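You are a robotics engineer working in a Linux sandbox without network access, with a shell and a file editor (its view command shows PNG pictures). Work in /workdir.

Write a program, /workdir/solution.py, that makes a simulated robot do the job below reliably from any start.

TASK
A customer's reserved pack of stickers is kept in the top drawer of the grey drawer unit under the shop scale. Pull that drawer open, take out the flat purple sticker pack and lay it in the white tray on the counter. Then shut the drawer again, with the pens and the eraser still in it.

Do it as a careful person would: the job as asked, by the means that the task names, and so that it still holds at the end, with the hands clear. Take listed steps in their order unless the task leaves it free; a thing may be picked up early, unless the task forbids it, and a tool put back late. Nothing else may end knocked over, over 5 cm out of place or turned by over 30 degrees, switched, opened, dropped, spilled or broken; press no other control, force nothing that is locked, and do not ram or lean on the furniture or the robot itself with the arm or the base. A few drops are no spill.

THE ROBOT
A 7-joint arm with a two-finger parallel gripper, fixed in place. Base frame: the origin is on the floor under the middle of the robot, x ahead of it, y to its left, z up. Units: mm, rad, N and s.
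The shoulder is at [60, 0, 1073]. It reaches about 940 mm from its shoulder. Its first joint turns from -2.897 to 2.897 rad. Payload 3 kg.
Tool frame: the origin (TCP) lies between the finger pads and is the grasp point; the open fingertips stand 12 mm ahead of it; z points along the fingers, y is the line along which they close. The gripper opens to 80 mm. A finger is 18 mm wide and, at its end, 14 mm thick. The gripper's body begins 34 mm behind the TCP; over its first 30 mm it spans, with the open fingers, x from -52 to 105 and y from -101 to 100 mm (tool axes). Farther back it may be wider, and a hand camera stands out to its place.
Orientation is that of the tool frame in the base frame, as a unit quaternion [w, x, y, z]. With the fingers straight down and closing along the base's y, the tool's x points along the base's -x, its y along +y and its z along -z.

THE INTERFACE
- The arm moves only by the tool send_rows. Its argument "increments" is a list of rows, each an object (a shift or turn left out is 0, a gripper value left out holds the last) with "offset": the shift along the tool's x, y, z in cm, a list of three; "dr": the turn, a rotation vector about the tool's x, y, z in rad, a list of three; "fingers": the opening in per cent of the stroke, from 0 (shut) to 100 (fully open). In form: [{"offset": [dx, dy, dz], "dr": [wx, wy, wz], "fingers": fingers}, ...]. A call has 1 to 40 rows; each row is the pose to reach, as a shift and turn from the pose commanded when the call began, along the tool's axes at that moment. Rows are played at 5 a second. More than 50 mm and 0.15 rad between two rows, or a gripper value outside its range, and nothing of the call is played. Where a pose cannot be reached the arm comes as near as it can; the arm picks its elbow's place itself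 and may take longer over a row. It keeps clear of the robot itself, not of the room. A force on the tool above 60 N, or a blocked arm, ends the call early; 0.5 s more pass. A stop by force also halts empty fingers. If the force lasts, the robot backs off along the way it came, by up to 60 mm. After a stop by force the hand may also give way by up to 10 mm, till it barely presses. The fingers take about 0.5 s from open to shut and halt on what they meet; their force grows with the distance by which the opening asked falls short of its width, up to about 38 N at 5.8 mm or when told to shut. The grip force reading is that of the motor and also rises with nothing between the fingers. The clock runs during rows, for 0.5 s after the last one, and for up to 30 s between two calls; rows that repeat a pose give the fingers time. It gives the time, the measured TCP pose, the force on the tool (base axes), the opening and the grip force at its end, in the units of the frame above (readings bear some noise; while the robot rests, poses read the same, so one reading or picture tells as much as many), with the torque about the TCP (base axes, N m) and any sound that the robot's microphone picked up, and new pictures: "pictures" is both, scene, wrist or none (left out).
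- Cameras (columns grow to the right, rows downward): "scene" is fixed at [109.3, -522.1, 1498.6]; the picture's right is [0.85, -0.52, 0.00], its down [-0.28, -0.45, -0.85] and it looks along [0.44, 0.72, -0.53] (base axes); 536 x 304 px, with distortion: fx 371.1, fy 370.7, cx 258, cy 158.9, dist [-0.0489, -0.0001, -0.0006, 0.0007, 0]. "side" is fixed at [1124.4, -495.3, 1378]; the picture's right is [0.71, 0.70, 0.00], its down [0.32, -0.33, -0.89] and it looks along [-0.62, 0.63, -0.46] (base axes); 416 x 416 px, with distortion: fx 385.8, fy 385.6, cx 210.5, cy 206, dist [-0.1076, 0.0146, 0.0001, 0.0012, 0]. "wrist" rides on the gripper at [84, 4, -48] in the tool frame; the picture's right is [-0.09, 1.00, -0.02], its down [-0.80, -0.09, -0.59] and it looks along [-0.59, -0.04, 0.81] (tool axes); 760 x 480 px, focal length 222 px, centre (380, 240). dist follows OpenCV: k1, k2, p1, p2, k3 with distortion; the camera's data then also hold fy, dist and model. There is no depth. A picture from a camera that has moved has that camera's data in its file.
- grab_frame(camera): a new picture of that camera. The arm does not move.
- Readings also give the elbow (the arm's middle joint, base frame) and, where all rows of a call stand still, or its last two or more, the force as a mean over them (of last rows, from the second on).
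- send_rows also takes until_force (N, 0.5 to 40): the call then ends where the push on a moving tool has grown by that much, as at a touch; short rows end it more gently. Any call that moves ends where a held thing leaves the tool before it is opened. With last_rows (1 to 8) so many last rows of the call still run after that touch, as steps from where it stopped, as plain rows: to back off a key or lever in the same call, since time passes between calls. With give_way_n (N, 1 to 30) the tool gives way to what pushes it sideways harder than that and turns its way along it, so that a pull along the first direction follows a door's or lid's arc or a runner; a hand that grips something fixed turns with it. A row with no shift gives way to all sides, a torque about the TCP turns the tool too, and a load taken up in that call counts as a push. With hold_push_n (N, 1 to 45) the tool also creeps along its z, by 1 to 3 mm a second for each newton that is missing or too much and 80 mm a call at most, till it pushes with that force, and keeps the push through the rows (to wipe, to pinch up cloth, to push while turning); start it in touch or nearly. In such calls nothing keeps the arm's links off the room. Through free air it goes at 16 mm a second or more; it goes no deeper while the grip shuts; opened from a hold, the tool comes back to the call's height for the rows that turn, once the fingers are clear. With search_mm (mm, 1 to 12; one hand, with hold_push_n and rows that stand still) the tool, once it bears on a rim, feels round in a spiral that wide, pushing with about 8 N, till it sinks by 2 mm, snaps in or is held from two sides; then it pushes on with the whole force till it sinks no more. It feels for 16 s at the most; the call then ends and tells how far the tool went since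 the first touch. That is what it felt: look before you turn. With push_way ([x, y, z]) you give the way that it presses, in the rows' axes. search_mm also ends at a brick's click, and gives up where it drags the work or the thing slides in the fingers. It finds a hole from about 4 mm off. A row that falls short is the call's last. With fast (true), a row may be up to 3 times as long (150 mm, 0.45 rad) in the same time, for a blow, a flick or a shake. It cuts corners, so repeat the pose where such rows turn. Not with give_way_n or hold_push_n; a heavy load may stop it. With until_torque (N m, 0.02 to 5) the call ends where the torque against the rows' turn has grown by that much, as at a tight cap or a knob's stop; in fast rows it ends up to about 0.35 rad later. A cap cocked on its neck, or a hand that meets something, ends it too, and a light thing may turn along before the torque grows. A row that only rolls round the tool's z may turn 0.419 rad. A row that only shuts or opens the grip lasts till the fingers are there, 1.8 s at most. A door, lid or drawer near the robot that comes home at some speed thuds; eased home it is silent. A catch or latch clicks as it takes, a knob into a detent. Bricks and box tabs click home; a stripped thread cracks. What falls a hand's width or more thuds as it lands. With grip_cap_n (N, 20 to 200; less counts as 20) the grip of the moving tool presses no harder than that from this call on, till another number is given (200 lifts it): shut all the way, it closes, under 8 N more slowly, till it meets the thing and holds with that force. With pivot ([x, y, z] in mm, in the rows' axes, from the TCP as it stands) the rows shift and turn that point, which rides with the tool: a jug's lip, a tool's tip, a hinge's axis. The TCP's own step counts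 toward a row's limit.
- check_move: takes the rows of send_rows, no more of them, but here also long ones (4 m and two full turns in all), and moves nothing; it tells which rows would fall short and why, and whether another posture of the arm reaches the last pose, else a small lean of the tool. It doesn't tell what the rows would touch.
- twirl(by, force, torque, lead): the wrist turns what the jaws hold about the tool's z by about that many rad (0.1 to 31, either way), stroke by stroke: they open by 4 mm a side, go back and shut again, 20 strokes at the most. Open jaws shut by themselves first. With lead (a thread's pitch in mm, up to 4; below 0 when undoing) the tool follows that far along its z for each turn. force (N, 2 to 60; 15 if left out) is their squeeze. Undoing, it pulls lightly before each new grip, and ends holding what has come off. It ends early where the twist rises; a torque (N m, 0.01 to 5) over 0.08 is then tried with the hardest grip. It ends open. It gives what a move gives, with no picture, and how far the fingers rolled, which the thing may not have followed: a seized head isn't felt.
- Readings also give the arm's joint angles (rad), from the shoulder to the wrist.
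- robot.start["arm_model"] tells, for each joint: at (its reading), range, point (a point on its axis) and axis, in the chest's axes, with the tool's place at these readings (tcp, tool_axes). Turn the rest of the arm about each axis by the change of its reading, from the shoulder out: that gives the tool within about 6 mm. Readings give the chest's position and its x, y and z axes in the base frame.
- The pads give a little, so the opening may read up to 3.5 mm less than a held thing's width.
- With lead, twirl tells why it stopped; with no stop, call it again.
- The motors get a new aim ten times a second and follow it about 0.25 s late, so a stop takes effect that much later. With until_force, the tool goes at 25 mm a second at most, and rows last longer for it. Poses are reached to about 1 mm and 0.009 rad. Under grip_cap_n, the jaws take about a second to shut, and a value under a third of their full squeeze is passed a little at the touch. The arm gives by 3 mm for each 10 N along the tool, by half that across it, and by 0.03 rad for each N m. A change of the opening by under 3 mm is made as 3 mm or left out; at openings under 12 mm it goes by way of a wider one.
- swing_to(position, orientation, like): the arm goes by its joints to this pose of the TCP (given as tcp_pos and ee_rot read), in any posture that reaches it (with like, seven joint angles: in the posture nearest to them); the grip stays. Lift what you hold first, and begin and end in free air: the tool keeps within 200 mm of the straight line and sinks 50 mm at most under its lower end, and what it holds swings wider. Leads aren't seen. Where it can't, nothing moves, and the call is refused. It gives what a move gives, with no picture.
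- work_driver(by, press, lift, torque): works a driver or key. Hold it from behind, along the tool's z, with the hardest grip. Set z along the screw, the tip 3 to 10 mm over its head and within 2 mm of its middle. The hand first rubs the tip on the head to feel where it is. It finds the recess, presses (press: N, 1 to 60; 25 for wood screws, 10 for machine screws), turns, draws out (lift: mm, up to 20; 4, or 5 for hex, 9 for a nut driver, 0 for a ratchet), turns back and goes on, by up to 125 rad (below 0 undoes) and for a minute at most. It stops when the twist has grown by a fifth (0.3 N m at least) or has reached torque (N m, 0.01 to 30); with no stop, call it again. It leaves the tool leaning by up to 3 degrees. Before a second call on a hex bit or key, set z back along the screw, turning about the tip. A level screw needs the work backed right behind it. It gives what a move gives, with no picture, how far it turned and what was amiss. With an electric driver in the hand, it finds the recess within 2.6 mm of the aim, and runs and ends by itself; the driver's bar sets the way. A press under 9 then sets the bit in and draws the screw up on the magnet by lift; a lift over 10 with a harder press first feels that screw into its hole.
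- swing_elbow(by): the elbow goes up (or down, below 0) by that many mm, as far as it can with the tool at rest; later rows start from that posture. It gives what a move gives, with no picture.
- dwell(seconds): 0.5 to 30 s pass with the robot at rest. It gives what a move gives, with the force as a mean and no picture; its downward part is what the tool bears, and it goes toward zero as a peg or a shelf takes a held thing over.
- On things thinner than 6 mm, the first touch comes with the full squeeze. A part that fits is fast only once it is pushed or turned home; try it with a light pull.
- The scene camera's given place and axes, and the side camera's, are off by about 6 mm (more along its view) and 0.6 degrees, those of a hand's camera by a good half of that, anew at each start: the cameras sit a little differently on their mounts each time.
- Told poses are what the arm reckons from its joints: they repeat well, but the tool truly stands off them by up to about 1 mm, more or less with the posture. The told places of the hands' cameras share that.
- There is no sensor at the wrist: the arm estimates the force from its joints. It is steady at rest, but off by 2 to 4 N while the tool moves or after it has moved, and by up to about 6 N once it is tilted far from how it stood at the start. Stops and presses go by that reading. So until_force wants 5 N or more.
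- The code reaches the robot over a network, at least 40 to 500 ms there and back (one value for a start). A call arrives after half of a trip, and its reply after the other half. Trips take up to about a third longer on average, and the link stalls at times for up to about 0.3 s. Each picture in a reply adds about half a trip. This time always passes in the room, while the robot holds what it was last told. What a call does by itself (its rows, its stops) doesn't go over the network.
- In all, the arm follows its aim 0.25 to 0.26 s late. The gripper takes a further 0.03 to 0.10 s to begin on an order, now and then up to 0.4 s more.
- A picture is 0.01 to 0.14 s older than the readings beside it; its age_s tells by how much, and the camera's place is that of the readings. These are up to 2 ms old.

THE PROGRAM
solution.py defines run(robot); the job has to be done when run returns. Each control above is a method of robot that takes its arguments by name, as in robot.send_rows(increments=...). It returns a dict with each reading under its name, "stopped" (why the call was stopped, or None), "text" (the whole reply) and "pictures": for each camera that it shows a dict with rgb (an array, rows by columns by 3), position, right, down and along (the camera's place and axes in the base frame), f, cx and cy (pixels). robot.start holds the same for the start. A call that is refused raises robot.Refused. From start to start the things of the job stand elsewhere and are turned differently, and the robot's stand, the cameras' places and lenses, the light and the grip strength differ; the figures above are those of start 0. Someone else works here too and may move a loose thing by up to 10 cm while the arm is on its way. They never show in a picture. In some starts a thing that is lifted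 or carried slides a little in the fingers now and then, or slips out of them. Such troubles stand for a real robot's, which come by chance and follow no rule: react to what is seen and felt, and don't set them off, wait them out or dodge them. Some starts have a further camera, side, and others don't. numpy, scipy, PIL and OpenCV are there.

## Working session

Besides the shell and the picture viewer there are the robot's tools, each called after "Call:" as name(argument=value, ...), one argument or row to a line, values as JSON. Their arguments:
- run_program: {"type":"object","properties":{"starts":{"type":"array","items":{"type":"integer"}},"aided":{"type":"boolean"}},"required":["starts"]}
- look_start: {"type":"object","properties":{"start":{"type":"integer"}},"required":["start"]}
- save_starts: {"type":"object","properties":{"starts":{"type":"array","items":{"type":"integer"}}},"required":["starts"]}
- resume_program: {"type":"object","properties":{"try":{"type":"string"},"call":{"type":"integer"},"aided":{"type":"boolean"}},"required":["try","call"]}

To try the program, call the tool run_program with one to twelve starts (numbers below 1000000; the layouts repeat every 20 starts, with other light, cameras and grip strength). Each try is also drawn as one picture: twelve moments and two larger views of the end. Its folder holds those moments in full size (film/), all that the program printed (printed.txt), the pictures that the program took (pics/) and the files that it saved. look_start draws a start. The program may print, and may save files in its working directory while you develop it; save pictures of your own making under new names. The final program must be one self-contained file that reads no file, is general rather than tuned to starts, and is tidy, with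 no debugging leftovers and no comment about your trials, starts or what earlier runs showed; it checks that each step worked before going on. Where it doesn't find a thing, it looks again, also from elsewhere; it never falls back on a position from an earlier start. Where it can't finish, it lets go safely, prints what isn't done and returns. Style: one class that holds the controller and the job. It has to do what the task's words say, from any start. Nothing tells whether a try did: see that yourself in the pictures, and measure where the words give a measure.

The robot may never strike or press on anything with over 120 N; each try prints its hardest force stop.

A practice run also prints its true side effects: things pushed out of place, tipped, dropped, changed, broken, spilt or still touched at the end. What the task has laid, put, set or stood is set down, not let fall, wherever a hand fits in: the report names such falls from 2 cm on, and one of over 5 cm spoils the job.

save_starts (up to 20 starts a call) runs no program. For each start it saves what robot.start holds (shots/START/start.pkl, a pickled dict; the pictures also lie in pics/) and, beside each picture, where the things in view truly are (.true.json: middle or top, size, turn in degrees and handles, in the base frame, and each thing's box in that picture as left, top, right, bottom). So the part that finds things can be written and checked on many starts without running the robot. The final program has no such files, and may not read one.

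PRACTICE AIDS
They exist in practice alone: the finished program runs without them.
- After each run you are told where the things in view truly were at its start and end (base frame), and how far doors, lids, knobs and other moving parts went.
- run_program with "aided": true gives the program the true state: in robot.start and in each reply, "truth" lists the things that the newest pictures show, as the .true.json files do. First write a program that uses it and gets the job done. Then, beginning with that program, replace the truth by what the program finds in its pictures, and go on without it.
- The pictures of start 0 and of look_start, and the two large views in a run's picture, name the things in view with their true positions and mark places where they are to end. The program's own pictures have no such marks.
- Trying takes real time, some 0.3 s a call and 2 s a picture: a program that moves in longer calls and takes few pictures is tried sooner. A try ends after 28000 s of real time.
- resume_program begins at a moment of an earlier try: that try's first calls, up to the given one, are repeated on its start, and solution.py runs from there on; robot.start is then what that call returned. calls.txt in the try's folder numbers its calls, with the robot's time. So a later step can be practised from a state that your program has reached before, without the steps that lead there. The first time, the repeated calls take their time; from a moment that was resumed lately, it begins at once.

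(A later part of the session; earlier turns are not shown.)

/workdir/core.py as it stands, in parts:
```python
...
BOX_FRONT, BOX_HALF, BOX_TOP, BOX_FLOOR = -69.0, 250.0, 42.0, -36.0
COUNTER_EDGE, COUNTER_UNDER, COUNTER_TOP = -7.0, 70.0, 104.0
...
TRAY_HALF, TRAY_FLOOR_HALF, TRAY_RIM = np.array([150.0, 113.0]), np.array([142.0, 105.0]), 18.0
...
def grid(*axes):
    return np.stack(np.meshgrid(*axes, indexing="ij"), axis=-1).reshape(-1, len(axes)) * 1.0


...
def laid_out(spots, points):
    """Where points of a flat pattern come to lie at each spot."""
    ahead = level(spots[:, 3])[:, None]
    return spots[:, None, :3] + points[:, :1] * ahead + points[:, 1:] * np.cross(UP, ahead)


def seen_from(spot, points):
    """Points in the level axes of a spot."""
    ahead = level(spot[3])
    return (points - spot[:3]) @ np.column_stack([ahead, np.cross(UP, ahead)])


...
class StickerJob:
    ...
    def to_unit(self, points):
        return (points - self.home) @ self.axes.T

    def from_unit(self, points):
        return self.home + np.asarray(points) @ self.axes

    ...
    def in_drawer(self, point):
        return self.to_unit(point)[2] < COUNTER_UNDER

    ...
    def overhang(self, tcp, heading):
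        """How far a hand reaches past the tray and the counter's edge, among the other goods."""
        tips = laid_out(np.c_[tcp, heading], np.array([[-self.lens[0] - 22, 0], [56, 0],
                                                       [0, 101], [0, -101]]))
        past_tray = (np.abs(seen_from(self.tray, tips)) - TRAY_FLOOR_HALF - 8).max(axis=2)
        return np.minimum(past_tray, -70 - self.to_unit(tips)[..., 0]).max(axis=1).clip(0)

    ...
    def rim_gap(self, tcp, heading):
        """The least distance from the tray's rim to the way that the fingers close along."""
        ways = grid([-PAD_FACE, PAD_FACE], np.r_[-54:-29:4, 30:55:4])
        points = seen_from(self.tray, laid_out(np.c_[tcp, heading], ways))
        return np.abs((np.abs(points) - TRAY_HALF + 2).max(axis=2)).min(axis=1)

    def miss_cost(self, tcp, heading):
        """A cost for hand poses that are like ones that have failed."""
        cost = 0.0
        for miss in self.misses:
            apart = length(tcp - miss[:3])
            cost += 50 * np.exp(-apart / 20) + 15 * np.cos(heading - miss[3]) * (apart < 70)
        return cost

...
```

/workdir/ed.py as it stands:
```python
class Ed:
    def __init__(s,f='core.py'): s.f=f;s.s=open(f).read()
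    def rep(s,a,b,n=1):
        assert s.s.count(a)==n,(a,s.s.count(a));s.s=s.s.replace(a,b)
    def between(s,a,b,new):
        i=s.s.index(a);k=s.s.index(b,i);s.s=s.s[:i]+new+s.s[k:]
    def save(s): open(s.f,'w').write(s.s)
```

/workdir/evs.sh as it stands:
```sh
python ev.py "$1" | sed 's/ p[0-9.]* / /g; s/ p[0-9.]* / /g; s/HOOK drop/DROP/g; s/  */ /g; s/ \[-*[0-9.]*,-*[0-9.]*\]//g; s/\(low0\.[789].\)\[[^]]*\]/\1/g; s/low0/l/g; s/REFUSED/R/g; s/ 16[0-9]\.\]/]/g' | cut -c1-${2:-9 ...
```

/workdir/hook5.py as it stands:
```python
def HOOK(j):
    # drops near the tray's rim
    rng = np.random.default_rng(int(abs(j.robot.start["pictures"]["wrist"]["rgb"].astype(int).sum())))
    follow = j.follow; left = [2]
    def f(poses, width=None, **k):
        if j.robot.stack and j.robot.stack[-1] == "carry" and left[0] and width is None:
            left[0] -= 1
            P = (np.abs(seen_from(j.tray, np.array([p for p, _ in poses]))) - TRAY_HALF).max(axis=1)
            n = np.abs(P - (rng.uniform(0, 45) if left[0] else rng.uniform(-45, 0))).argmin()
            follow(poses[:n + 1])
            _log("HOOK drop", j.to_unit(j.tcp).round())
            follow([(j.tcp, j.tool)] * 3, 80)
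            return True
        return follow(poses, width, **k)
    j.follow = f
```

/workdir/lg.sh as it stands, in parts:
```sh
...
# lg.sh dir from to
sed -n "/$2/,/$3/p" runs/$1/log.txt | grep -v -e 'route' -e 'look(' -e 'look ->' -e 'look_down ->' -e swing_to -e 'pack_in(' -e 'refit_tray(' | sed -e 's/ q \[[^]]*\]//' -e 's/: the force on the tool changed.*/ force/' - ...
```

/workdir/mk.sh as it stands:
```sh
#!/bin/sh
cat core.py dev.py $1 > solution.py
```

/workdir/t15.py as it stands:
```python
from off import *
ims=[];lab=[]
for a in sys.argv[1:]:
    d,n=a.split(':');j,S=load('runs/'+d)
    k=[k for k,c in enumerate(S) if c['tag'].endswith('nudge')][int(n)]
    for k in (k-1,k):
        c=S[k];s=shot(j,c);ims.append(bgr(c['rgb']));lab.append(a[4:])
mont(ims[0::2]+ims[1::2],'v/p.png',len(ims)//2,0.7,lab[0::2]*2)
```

Call:
run_program(
  starts=[61,62,63,64,65,53,59],
  aided=true,
)

```text
start 61: the program ran to its end; ended at 299 s after 144 calls; force stops 0; side effects: none; picture: runs/021_start61/film.png
truly, at the start (base frame, mm): top supply unit drawer middle [553.0, 751.0, 773.0], slid to 88.8 (shut 0.0, open 475.0); sticker pack middle [624.0, 654.0, 761.0], turned 119.0 degrees; weighing tray top [9.0, 774.0, 897.0], turned 100.0 degrees
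truly, at the end (base frame, mm): top supply unit drawer middle [555.0, 839.0, 773.0], slid to 0.2 (shut 0.0, open 475.0); sticker pack middle [2.0, 771.0, 905.0], turned -170.0 degrees; weighing tray top [9.0, 774.0, 897.0], turned 100.0 degrees; shop scale tare button middle [584.0, 785.0, 958.0], slid to -0.0 (shut 0.0, open 2.0)
truly, parts that move: top supply unit drawer slides from 0 (shut) to 475 (open) mm: 88.8 at the start, 0.2 to 445.5 on the way, 0.2 at the end; shop scale tare button slides from 0 (shut) to 2 (open) mm: -0 at the start, -0 to -0 on the way, -0 at the end; second supply unit drawer slides from 0 (shut) to 475 (open) mm: 0 at the start, 0 to 0 on the way, 0 at the end; supply cupboard door turns from 0 (shut) to 108 (open) degrees: 0 at the start, 0 to 0 on the way, 0 at the end; third supply unit drawer slides from 0 (shut) to 475 (open) mm: 0 at the start, 0 to 0 on the way, 0 at the end

start 62: the program ran to its end; ended at 218 s after 109 calls; force stops 0; side effects: none; picture: runs/021_start62/film.png
truly, at the start (base frame, mm): top supply unit drawer middle [830.0, -464.0, 773.0], slid to 55.1 (shut 0.0, open 475.0); sticker pack middle [874.0, -605.0, 761.0], turned 12.0 degrees; weighing tray top [760.0, -139.0, 897.0], turned -79.0 degrees
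truly, at the end (base frame, mm): top supply unit drawer middle [884.0, -460.0, 773.0], slid to 0.0 (shut 0.0, open 475.0); sticker pack middle [748.0, -143.0, 905.0], turned 17.0 degrees; weighing tray top [762.0, -139.0, 897.0], turned -79.0 degrees; shop scale tare button middle [877.0, -651.0, 958.0], slid to -0.0 (shut 0.0, open 2.0); weighing tray middle [762.0, -139.0, 903.0], turned -79.0 degrees; shop scale middle [970.0, -526.0, 1104.0], turned -59.0 degrees
truly, parts that move: top supply unit drawer slides from 0 (shut) to 475 (open) mm: 55.1 at the start, -0 to 445 on the way, 0 at the end; shop scale tare button slides from 0 (shut) to 2 (open) mm: -0 at the start, -0 to -0 on the way, -0 at the end; second supply unit drawer slides from 0 (shut) to 475 (open) mm: 0 at the start, 0 to 0 on the way, 0 at the end; third supply unit drawer slides from 0 (shut) to 475 (open) mm: 0 at the start, 0 to 0 on the way, 0 at the end

start 63: the program ran to its end; ended at 302 s after 131 calls; force stops 0; side effects: none; picture: runs/021_start63/film.png
truly, at the start (base frame, mm): top supply unit drawer middle [876.0, 482.0, 779.0], slid to 0.0 (shut 0.0, open 475.0); weighing tray top [552.0, 664.0, 903.0], turned 147.0 degrees
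truly, at the end (base frame, mm): top supply unit drawer middle [876.0, 482.0, 779.0], slid to 0.0 (shut 0.0, open 475.0); sticker pack middle [523.0, 633.0, 912.0], turned 57.0 degrees; weighing tray top [552.0, 664.0, 903.0], turned 147.0 degrees; shop scale tare button middle [890.0, 396.0, 965.0], slid to -0.0 (shut 0.0, open 2.0); shop scale middle [1004.0, 502.0, 1110.0], turned -70.0 degrees; weighing tray middle [552.0, 664.0, 909.0], turned 147.0 degrees
truly, parts that move: top supply unit drawer slides from 0 (shut) to 475 (open) mm: 0 at the start, 0 to 467.8 on the way, 0 at the end; shop scale tare button slides from 0 (shut) to 2 (open) mm: -0 at the start, -0 to -0 on the way, -0 at the end; second supply unit drawer slides from 0 (shut) to 475 (open) mm: 0 at the start, 0 to 0 on the way, 0 at the end; third supply unit drawer slides from 0 (shut) to 475 (open) mm: 0 at the start, 0 to 0 on the way, 0 at the end

start 64: the program ran to its end; ended at 306 s after 122 calls; force stops 0; side effects: none; picture: runs/021_start64/film.png
truly, at the start (base frame, mm): top supply unit drawer middle [811.0, 392.0, 776.0], slid to 83.9 (shut 0.0, open 475.0); sticker pack middle [744.0, 459.0, 764.0], turned 123.0 degrees; weighing tray top [388.0, 840.0, 900.0], turned 123.0 degrees; weighing tray middle [388.0, 840.0, 906.0], turned 123.0 degrees
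truly, at the end (base frame, mm): top supply unit drawer middle [877.0, 444.0, 776.0], slid to 0.0 (shut 0.0, open 475.0); sticker pack middle [433.0, 770.0, 908.0], turned -57.0 degrees; weighing tray top [369.0, 861.0, 900.0], turned 122.0 degrees; shop scale tare button middle [997.0, 277.0, 961.0], slid to -0.0 (shut 0.0, open 2.0); shop scale middle [1011.0, 432.0, 1107.0], turned -28.0 degrees
truly, parts that move: top supply unit drawer slides from 0 (shut) to 475 (open) mm: 83.9 at the start, -0 to 447.8 on the way, 0 at the end; shop scale tare button slides from 0 (shut) to 2 (open) mm: -0 at the start, -0 to -0 on the way, -0 at the end; second supply unit drawer slides from 0 (shut) to 475 (open) mm: 0 at the start, 0 to 0 on the way, 0 at the end; third supply unit drawer slides from 0 (shut) to 475 (open) mm: 0 at the start, 0 to 0 on the way, 0 at the end

start 65: the program ran to its end; ended at 433 s after 216 calls; force stops 0; side effects: none; picture: runs/021_start65/film.png
truly, at the start (base frame, mm): top supply unit drawer middle [689.0, 617.0, 772.0], slid to 54.8 (shut 0.0, open 475.0); sticker pack middle [651.0, 537.0, 760.0], turned -177.0 degrees; weighing tray top [123.0, 565.0, 896.0], turned -142.0 degrees; weighing tray middle [123.0, 565.0, 902.0], turned -142.0 degrees
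truly, at the end (base frame, mm): top supply unit drawer middle [689.0, 672.0, 772.0], slid to 0.1 (shut 0.0, open 475.0); sticker pack middle [152.0, 581.0, 904.0], turned -48.0 degrees; weighing tray top [162.0, 573.0, 896.0], turned -139.0 degrees; shop scale middle [756.0, 769.0, 1103.0], turned 58.0 degrees
truly, parts that move: top supply unit drawer slides from 0 (shut) to 475 (open) mm: 54.8 at the start, 0.1 to 446 on the way, 0.1 at the end; second supply unit drawer slides from 0 (shut) to 475 (open) mm: 0 at the start, 0 to 0 on the way, 0 at the end; third supply unit drawer slides from 0 (shut) to 475 (open) mm: 0 at the start, 0 to 0 on the way, 0 at the end

start 53: the program ran to its end; ended at 301 s after 133 calls; force stops 0; side effects: none; picture: runs/021_start53/film.png
truly, at the start (base frame, mm): top supply unit drawer middle [465.0, 776.0, 786.0], slid to 88.2 (shut 0.0, open 475.0); sticker pack middle [439.0, 797.0, 774.0], turned 104.0 degrees; weighing tray top [104.0, 788.0, 910.0], turned 23.0 degrees
truly, at the end (base frame, mm): top supply unit drawer middle [470.0, 864.0, 786.0], slid to 0.0 (shut 0.0, open 475.0); sticker pack middle [97.0, 764.0, 918.0], turned 113.0 degrees; weighing tray top [104.0, 789.0, 910.0], turned 23.0 degrees; shop scale tare button middle [592.0, 786.0, 971.0], slid to -0.0 (shut 0.0, open 2.0); shop scale middle [560.0, 938.0, 1117.0], turned -11.0 degrees
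truly, parts that move: top supply unit drawer slides from 0 (shut) to 475 (open) mm: 88.2 at the start, -0 to 431.7 on the way, 0 at the end; shop scale tare button slides from 0 (shut) to 2 (open) mm: -0 at the start, -0 to -0 on the way, -0 at the end; second supply unit drawer slides from 0 (shut) to 475 (open) mm: 0 at the start, 0 to 0 on the way, 0 at the end; third supply unit drawer slides from 0 (shut) to 475 (open) mm: 0 at the start, 0 to 0 on the way, 0 at the end

start 59: the program ran to its end; ended at 376 s after 177 calls; force stops 0; side effects: none; picture: runs/021_start59/film.png
truly, at the start (base frame, mm): top supply unit drawer middle [579.0, 817.0, 779.0], slid to 0.0 (shut 0.0, open 475.0); weighing tray top [291.0, 716.0, 903.0], turned -152.0 degrees
truly, at the end (base frame, mm): top supply unit drawer middle [579.0, 817.0, 779.0], slid to 0.0 (shut 0.0, open 475.0); sticker pack middle [291.0, 696.0, 911.0], turned 120.0 degrees; weighing tray top [292.0, 717.0, 903.0], turned -152.0 degrees; weighing tray middle [292.0, 717.0, 909.0], turned -152.0 degrees; shop scale tare button middle [785.0, 806.0, 964.0], slid to -0.0 (shut 0.0, open 2.0)
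truly, parts that move: top supply unit drawer slides from 0 (shut) to 475 (open) mm: 0 at the start, 0 to 445.9 on the way, 0 at the end; shop scale tare button slides from 0 (shut) to 2 (open) mm: -0 at the start, -0 to -0 on the way, -0 at the end; second supply unit drawer slides from 0 (shut) to 475 (open) mm: 0 at the start, 0 to 0 on the way, 0 at the end; third supply unit drawer slides from 0 (shut) to 475 (open) mm: 0 at the start, 0 to 0 on the way, 0 at the end
```

```bash
cd /workdir && ./evs.sh '021*' 700
```

```text
021_start53 g.35 g.55 g.69 g.87 F p.85@165,-30,-29 A l.84 w58.9 DROP [ -72. -213.] F p.83@-38,-206,113 NUDGE l.94 F p.83@-58,-167,113 A l.84 w59.1 DROP [ -97. -198.] F p.84@-53,-212,113 NUDGE l.89 F p.83@-54,-169,113 A l.83 w58.9 t1.00 V p.71@-119,-366,113 <click> home 
021_start59 g.37 g.56 g.71 g.90 F p.68@252,89,-29 A l.81 w58.9 DROP [ -51. -172.] F p.88@-35,-181,113 NUDGE l.98 F p.86@-51,-140,113 NUDGE l.92 F p.85@-48,-95,113 A l.84 w58.9 DROP [-101. -124.] F p.69@-62,-154,113 notray NUDGE l.81 F p.84@-55,-117,113 NUDGE l.89 F p.84@-55,-118,113 NUDGE l.88 F p.86@-46,-96,113 A l.79 w59.2 t1.00 V p.80@-135,-295,111 <click> home 
021_start61 g.75 g.85 g.83 g.96 notray F p.81@295,72,-29 A l.92 w58.9 SLIP[138. -9. 162.9] <thud> DROP [138. -9.] F p.85@227,-1,-29 A l.93 w58.9 SLIP[226. -2.5 77. ] F p.87@227,-6,-29 A l.93 w58.9 DROP [-136. -440.] F A l.73 w55.7 SLIP[-148.3 -528.6 163.4] F A l.90 w58.9 t1.00 V p.88@-162,-551,112 <click> home 
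021_start62 g.58 g.63 g.69 g.90 F p.90@165,141,-29 A l.93 w58.9 DROP [ -27. -131.] F p.87@-11,-137,113 A l.85 w58.9 DROP [ -66. -198.] F p.67@-75,-225,113 A l.60[-4. 0.3] w60.7 t0.98 V p.82@-133,-326,113 <click> home 
021_start63 g.72 g.75 g.74 g.91 F p.90@225,-136,-29 A l.90 w58.9 DROP [ -31. -141.] F p.97@75,-135,-29 OPEN_FURTHER F p.97@97,-134,-29 A l.94 w59.1 DROP [ -44. -164.] F p.93@-36,-168,113 NUDGE l.97 F p.69@-55,-129,113 A l.95 w58.8 t1.00 V p.89@-105,-357,113 <click> home 
021_start64 g.63 g.68 g.68 g.90 F p.72@210,-92,-29 A l.81 w58.8 DROP [ -71. -461.] F NUDGE l.24[ 3.4 11.1] F p.71@-95,-377,113 A l.60[-10.7 0.3] w58.8 DROP [ -60. -482.] F NUDGE l.72 F V p.84@-99,-526,112 <click> home 
021_start65 g.44 g.51 g.56 g.87 F p.71@280,-44,-29 A l.83 w58.7 DROP [ -94. -428.] F A None F p.24 notray A None F NUDGE l.51[5.6 6.6] F p.23 notray A None F p.23 notray A None F p.22 notray NUDGE l.66[ 1. -2.9] F A l.78 w59.0 DROP [-118. -381.] F A l.51[-12.2 -2.5] w56.2 t1.00 F A l.85 w59.0 t1.00 V p.77@-156,-538,111 <click> home 
```

```bash
cd /workdir && sed -i 's/len(ims)\/\/2,0.7/len(ims)\/\/2,0.6/' t15.py && python t15.py 021_start65:0 021_start65:1 021_start64:1; awk '/HOOK drop/{f=1} f' runs/021_start65/log.txt | grep -e 'pack_in ->' -e plan_grasp -e 'search light' -e hold_push -e "until_force': [57]" | sed -e 's/ q \[[^]]*\]//' -e 's/STOP.*/ STOP/' -e "s/'push_way[^]]*\]//" -e 's/  */ /g' -e 's/\[\[[^]]*\],/[/' -e 's/plan_grasp([^)]*)/pg/' -e 's/([0-9.]*s)//' | grep -v '\[0.2[0-9]\]' | head -36 | cut -c1-120
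```

```text
 search light 0.82 0.67 0.54
 pack_in -> [0.60]  u[-100. -397. 113.] ERR [-5.5 7.3] dz -8 yaw 1.5
pg -> [40.00,0.00] 
 pg -> [40.00,0.00] 
 pack_in -> [0.59]  u[ -99. -384. 113.] ERR [6.7 3.3] dz -8 yaw -175.6
 pg -> [-40.00,0.00] 
 pack_in -> [0.61]  u[ -96. -394. 113.] ERR [-3.1 3.1] dz -8 yaw -0.3
 pg -> None 
 search light 0.82 0.68 0.44
 pack_in -> [0.57]  u[-100. -397. 113.] ERR [-5.5 7. ] dz -8 yaw 1.6
 search light 0.86 0.54 0.52
 pack_in -> [0.50]  u[-100. -371. 113.] ERR [19.5 1.4] dz -8 yaw -0.8
 search light 0.51 0.50 0.36
 pack_in -> [0.63]  u[-105. -396. 113.] ERR [-3.3 11.8] dz -8 yaw -1.7
pg -> [-40.00,0.00] 
 pg -> [-40.00,0.00] 
 pack_in -> [0.61]  u[ -95. -400. 113.] ERR [-9.3 2.8] dz -8 yaw 3.1
 pg -> [-40.00,0.00] 
 pack_in -> [0.61]  u[ -96. -394. 113.] ERR [-3.9 2.7] dz -8 yaw -178.6
 pg -> None 
 search light 0.82 0.68 0.45
 pack_in -> [0.61]  u[-100. -397. 113.] ERR [-5.3 7.2] dz -8 yaw 1.6
 #82 send_rows 17 {'until_force': 5} t=163 u [ -90.7 -431.6 147.1] w 0.0 F [-0.2, -0.2, 6.4] STOP
 #83 send_rows 13 {'until_force': 7} t=164 u [ -91. -431.6 147.5] w 0.0 F [1.1, 0.3, 2.2] STOP
 #84 send_rows 16 {'hold_push_n': 9, } t=168 u [ -91. -387.5 147.3] w 0.0 F [-3.1, 0.5, 7.3] 
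 search light 0.89 0.88 0.57
 pack_in -> [0.53]  u[ -95. -355. 113.] ERR [-8.5 6.7] dz -7 yaw 2.2
 search light 0.80 0.80 0.49
 pack_in -> [0.53]  u[ -95. -327. 113.] ERR [18.5 1.5] dz -7 yaw -0.5
 search light 0.64 0.62 0.44
 pack_in -> [0.63]  u[-101. -349. 113.] ERR [-2. 11.1] dz -7 yaw -1.0
pg -> [32.50,0.00] 
 pg -> [32.50,0.00] 
 pack_in -> [0.62]  u[ -94. -339. 113.] ERR [6.7 3. ] dz -7 yaw -175.0
 pg -> [-40.00,0.00] 
 pack_in -> [0.67]  u[ -92. -348. 113.] ERR [-2.2 2.9] dz -7 yaw 0.2
```

View /workdir/v/p.png

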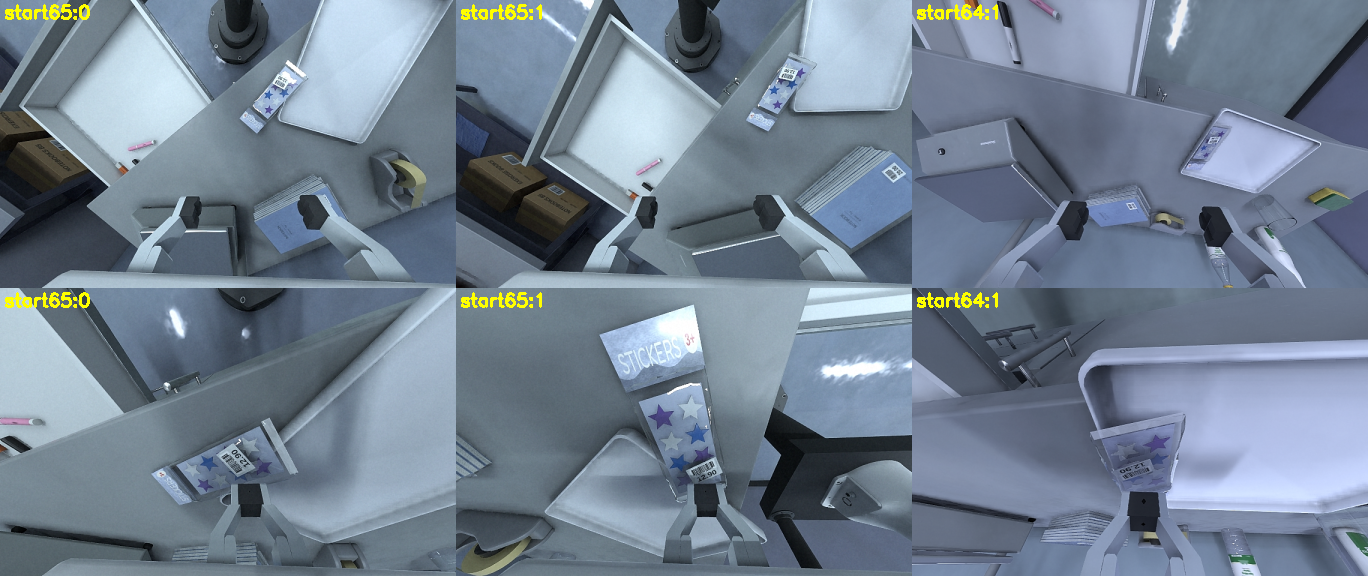

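```bash
cd /workdir && python - <<'E'
from ed import Ed
e=Ed()
e.between("    def rim_gap(","    def miss_cost(",'''    def past_rim(self, points):
        """How far points lie outside the tray's rim, below zero inside it."""
        return (np.abs(seen_from(self.tray, points)) - TRAY_HALF).max(axis=-1)

''')
e.rep('''        past_tray = (np.abs(seen_from(self.tray, tips)) - TRAY_FLOOR_HALF - 8).max(axis=2)
        return np.minimum(past_tray, -70 - self.to_unit(tips)[..., 0]).max(axis=1).clip(0)
''','''        return np.minimum(self.past_rim(tips), -70 - self.to_unit(tips)[..., 0]).max(axis=1).clip(0)
''')
e.rep('''            rim = self.rim_gap(tcp, heading)
''','''            jaws = laid_out(np.c_[tcp, heading], grid([-9, 9], np.r_[-54:-29:4, 30:55:4]))
            rim = np.abs(self.past_rim(jaws) + 2).min(axis=1)
''')
e.rep('''        if self.in_drawer(pack[:3]):
            goal = self.from_unit([0.6 * (self.opening + BOX_FRONT), 0, 0])
        else:
            goal = self.from_unit([COUNTER_EDGE - 50, self.to_unit(self.tray[:3])[1] / 3, 0])
            if (np.abs(seen_from(self.tray, pack[:3])) < TRAY_HALF).all():
                goal = self.tray
''','''        if self.in_drawer(pack[:3]):
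            goal = self.from_unit([0.6 * (self.opening + BOX_FRONT), 0, 0])
        elif self.past_rim(pack[:3]) < 0:
            goal, ends = self.tray, ends[size == size.min()]
        else:
            goal = self.from_unit([COUNTER_EDGE - 50, self.to_unit(self.tray[:3])[1] / 3, 0])
''')
e.rep("grid([25, 45], np.arange(16)","grid([22, 45], np.arange(16)")
e.rep('''            cost += self.overhang(tcp, heading)
''','''            cost += self.overhang(tcp, heading) + 150 * np.exp(-np.abs(self.past_rim(tips)) / 20)
''')
e.rep('''            if score < 0.55:
                self.decoys''','''            if score < max(0.45, 0.55 - 0.05 * len(self.decoys)):
                self.decoys''')
# move past_rim next to tray_margin
i=e.s.index("    def past_rim(");k=e.s.index("    def miss_cost(");blk=e.s[i:k];e.s=e.s[:i]+e.s[k:]
e.rep("    def overhang(",blk+"    def overhang(")
e.save()
E
awk 'length>100{print FILENAME": "FNR": "$0}' core.py; ./mk.sh hook5.py
```

```text
(no output)
```

Call:
run_program(
  starts=[64,65,66,67,68,70],
  aided=true,
)

```text
start 64: the program ran to its end; ended at 562 s after 218 calls; force stops 0; side effects: weigh tray was pushed out of place; picture: runs/022_start64/film.png
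truly, at the start (base frame, mm): top supply unit drawer middle [811.0, 392.0, 776.0], slid to 83.9 (shut 0.0, open 475.0); sticker pack middle [744.0, 459.0, 764.0], turned 123.0 degrees; weighing tray top [388.0, 840.0, 900.0], turned 123.0 degrees; weighing tray middle [388.0, 840.0, 906.0], turned 123.0 degrees
truly, at the end (base frame, mm): top supply unit drawer middle [877.0, 444.0, 776.0], slid to 0.0 (shut 0.0, open 475.0); sticker pack middle [399.0, 856.0, 908.0], turned -55.0 degrees; weighing tray top [341.0, 951.0, 900.0], turned 123.0 degrees; shop scale tare button middle [997.0, 277.0, 961.0], slid to -0.0 (shut 0.0, open 2.0); shop scale middle [1011.0, 432.0, 1107.0], turned -28.0 degrees
truly, parts that move: top supply unit drawer slides from 0 (shut) to 475 (open) mm: 83.9 at the start, 0 to 445.8 on the way, 0 at the end; shop scale tare button slides from 0 (shut) to 2 (open) mm: -0 at the start, -0 to -0 on the way, -0 at the end; second supply unit drawer slides from 0 (shut) to 475 (open) mm: 0 at the start, 0 to 0 on the way, 0 at the end; supply cupboard door turns from 0 (shut) to 108 (open) degrees: 0 at the start, 0 to 0 on the way, 0 at the end; third supply unit drawer slides from 0 (shut) to 475 (open) mm: 0 at the start, 0 to 0 on the way, 0 at the end

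start 65: the program ran to its end; ended at 877 s after 481 calls; force stops 0; side effects: none; picture: runs/022_start65/film.png
truly, at the start (base frame, mm): top supply unit drawer middle [689.0, 617.0, 772.0], slid to 54.8 (shut 0.0, open 475.0); sticker pack middle [651.0, 537.0, 760.0], turned -177.0 degrees; weighing tray top [123.0, 565.0, 896.0], turned -142.0 degrees; weighing tray middle [123.0, 565.0, 902.0], turned -142.0 degrees
truly, at the end (base frame, mm): top supply unit drawer middle [689.0, 672.0, 772.0], slid to 0.0 (shut 0.0, open 475.0); sticker pack middle [125.0, 571.0, 904.0], turned -49.0 degrees; weighing tray top [119.0, 579.0, 896.0], turned -140.0 degrees; shop scale middle [756.0, 769.0, 1103.0], turned 58.0 degrees
truly, parts that move: top supply unit drawer slides from 0 (shut) to 475 (open) mm: 54.8 at the start, 0 to 446.3 on the way, 0 at the end; second supply unit drawer slides from 0 (shut) to 475 (open) mm: 0 at the start, 0 to 0 on the way, 0 at the end; third supply unit drawer slides from 0 (shut) to 475 (open) mm: 0 at the start, 0 to 0 on the way, 0 at the end; supply cupboard door turns from 0 (shut) to 108 (open) degrees: 0 at the start, 0 to 0 on the way, 0 at the end

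start 66: the program ran to its end; ended at 332 s after 154 calls; force stops 0; side effects: sticker pack was let fall 3 cm into its place; picture: runs/022_start66/film.png
truly, at the start (base frame, mm): top supply unit drawer middle [786.0, 587.0, 777.0], slid to 0.0 (shut 0.0, open 475.0); weighing tray top [394.0, 787.0, 901.0], turned 41.0 degrees
truly, at the end (base frame, mm): top supply unit drawer middle [786.0, 587.0, 777.0], slid to 0.0 (shut 0.0, open 475.0); sticker pack middle [424.0, 727.0, 909.0], turned 131.0 degrees; weighing tray top [393.0, 790.0, 901.0], turned 41.0 degrees; shop scale tare button middle [771.0, 528.0, 962.0], slid to -0.0 (shut 0.0, open 2.0); shop scale middle [911.0, 596.0, 1108.0], turned -87.0 degrees
truly, parts that move: top supply unit drawer slides from 0 (shut) to 475 (open) mm: 0 at the start, 0 to 444.5 on the way, 0 at the end; shop scale tare button slides from 0 (shut) to 2 (open) mm: -0 at the start, -0 to -0 on the way, -0 at the end; second supply unit drawer slides from 0 (shut) to 475 (open) mm: 0 at the start, 0 to 0 on the way, 0 at the end; third supply unit drawer slides from 0 (shut) to 475 (open) mm: 0 at the start, 0 to 0 on the way, 0 at the end

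start 67: the program ran to its end; ended at 266 s after 112 calls; force stops 0; side effects: none; picture: runs/022_start67/film.png
truly, at the start (base frame, mm): top supply unit drawer middle [829.0, -393.0, 780.0], slid to 0.0 (shut 0.0, open 475.0); weighing tray top [700.0, 34.0, 904.0], turned -99.0 degrees
truly, at the end (base frame, mm): top supply unit drawer middle [829.0, -393.0, 780.0], slid to 0.0 (shut 0.0, open 475.0); sticker pack middle [712.0, 38.0, 912.0], turned 168.0 degrees; weighing tray top [707.0, 33.0, 904.0], turned -99.0 degrees; shop scale tare button middle [823.0, -589.0, 965.0], slid to -0.0 (shut 0.0, open 2.0); shop scale middle [918.0, -466.0, 1111.0], turned -61.0 degrees
truly, parts that move: top supply unit drawer slides from 0 (shut) to 475 (open) mm: 0 at the start, 0 to 444.6 on the way, 0 at the end; shop scale tare button slides from 0 (shut) to 2 (open) mm: -0 at the start, -0 to -0 on the way, -0 at the end; second supply unit drawer slides from 0 (shut) to 475 (open) mm: 0 at the start, 0 to 0 on the way, 0 at the end; third supply unit drawer slides from 0 (shut) to 475 (open) mm: 0 at the start, 0 to 0 on the way, 0 at the end

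start 68: the program ran to its end; ended at 263 s after 137 calls; force stops 0; side effects: none; picture: runs/022_start68/film.png
truly, at the start (base frame, mm): top supply unit drawer middle [723.0, 555.0, 774.0], slid to 0.0 (shut 0.0, open 475.0); weighing tray top [293.0, 784.0, 898.0], turned -74.0 degrees
truly, at the end (base frame, mm): top supply unit drawer middle [723.0, 555.0, 774.0], slid to 0.0 (shut 0.0, open 475.0); sticker pack middle [261.0, 745.0, 906.0], turned 17.0 degrees; weighing tray top [292.0, 785.0, 898.0], turned -74.0 degrees; shop scale tare button middle [872.0, 419.0, 960.0], slid to -0.0 (shut 0.0, open 2.0); shop scale middle [856.0, 574.0, 1105.0], turned -17.0 degrees
truly, parts that move: top supply unit drawer slides from 0 (shut) to 475 (open) mm: 0 at the start, 0 to 387.3 on the way, 0 at the end; shop scale tare button slides from 0 (shut) to 2 (open) mm: -0 at the start, -0 to -0 on the way, -0 at the end; second supply unit drawer slides from 0 (shut) to 475 (open) mm: 0 at the start, 0 to 0 on the way, 0 at the end; third supply unit drawer slides from 0 (shut) to 475 (open) mm: 0 at the start, 0 to 0 on the way, 0 at the end

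start 70: the program ran to its end; ended at 238 s after 111 calls; force stops 0; side effects: none; picture: runs/022_start70/film.png
truly, at the start (base frame, mm): top supply unit drawer middle [688.0, 483.0, 779.0], slid to 39.8 (shut 0.0, open 475.0); weighing tray top [281.0, 776.0, 903.0], turned -57.0 degrees
truly, at the end (base frame, mm): top supply unit drawer middle [714.0, 512.0, 779.0], slid to 0.1 (shut 0.0, open 475.0); sticker pack middle [264.0, 747.0, 911.0], turned -148.0 degrees; weighing tray top [281.0, 776.0, 903.0], turned -57.0 degrees; shop scale middle [849.0, 526.0, 1110.0], turned 13.0 degrees
truly, parts that move: top supply unit drawer slides from 0 (shut) to 475 (open) mm: 39.8 at the start, 0.1 to 359.3 on the way, 0.1 at the end; second supply unit drawer slides from 0 (shut) to 475 (open) mm: 0 at the start, 0 to 0 on the way, 0 at the end; third supply unit drawer slides from 0 (shut) to 475 (open) mm: 0 at the start, 0 to 0 on the way, 0 at the end
```

```bash
cd /workdir && ./evs.sh '022*' 600
```

```text
022_start64 g.60 g.67 g.67 g.90 F p.71@209,-93,-29 A l.79 w58.8 DROP [ -61. -458.] F NUDGE l.79 F p.65@-65,-378,113 A l.60[-10. 0.6] w58.8 DROP [ -50. -491.] F A None F A None F NUDGE l.74 F V p.82@-93,-510,112 NUDGE l.83 F V p.83@-100,-531,112 NUDGE l.87 F V p.82@-105,-551,112 NUDGE l.88 F V p.85@-111,-572,112 NUDGE l.86 F V p.86@-117,-593,112 NUDGE l.86 F V p.86@-123,-615,112 <click> home 
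022_start65 g.43 g.49 g.52 g.84 F p.70@277,-44,-29 A l.81 w58.7 DROP [ -96. -429.] F A None F A None F NUDGE l.52[ 4.2 -4.1] F A l.74 w59.0 SLIP[ -99.2 -339.7 164.6] F A l.73 w58.7 DROP [-122. -448.] F A l.52[-11. -3.5] w41.0 None F A l.61[-0.8 2.3] w37.8 None F notray notray notray NUDGE F notray notray notray p.39 notray A None F notray notray notray p.39 notray A p.57 None F notray notray notray notray notray A p.49 None F notray notray p.40 NUDGE F notray notray p.33 notray A l.43[-1.4 1.6] w33.8 None F notray notray notray p.33 notray A p.49 None F notray notray notray notray notray NUDGE
022_start66 g.75 g.73 g.74 g.86 F p.63@288,109,-29 A l.90 w58.9 DROP [ -83. -301.] F p.59@-85,-274,113 NUDGE l.77 F p.85@-77,-244,113 A l.89 w58.9 DROP [ -90. -325.] F p.60@-109,-361,113 A l.61[4.7 0.8] w39.1 None F A l.55[-5. 4.9] w38.1 None F p.58@-115,-363,113 NUDGE l.72 F p.75@-109,-366,113 V p.84@-105,-362,112 <click> home 
022_start67 g.55 g.57 g.66 g.98 F p.93@224,-116,-29 A l.89 w58.8 DROP [ -76. -263.] F p.78@-37,-212,113 A l.78 w58.8 DROP [ -68. -305.] F A l.74 w59.5 t1.00 V p.84@-117,-431,111 <click> home 
022_start68 g.73 g.73 g.60 g.87 F p.87@185,-74,-29 A l.82 w58.8 SLIP[186.4 -73. 41.3] F p.87@185,-74,-29 A l.82 w58.8 DROP [ -80. -315.] F p.58@-76,-297,113 A l.50[-7.1 -0.2] w59.9 DROP [ -95. -357.] F A l.44[14.4 4.5] None F A l.57[0.9 3.8] w58.8 t0.96 V p.79@-91,-472,112 <click> home 
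022_start70 g.77 g.72 g.74 g.86 F p.90@134,-122,-29 A l.88 w58.8 DROP [ -83. -302.] F p.69@-102,-301,113 A l.85 w59.8 DROP [-113. -385.] F p.71@-130,-402,113 A l.69[-6.5 -0.2] w59.2 t0.96 V p.93@-113,-489,112 <click> home 
```

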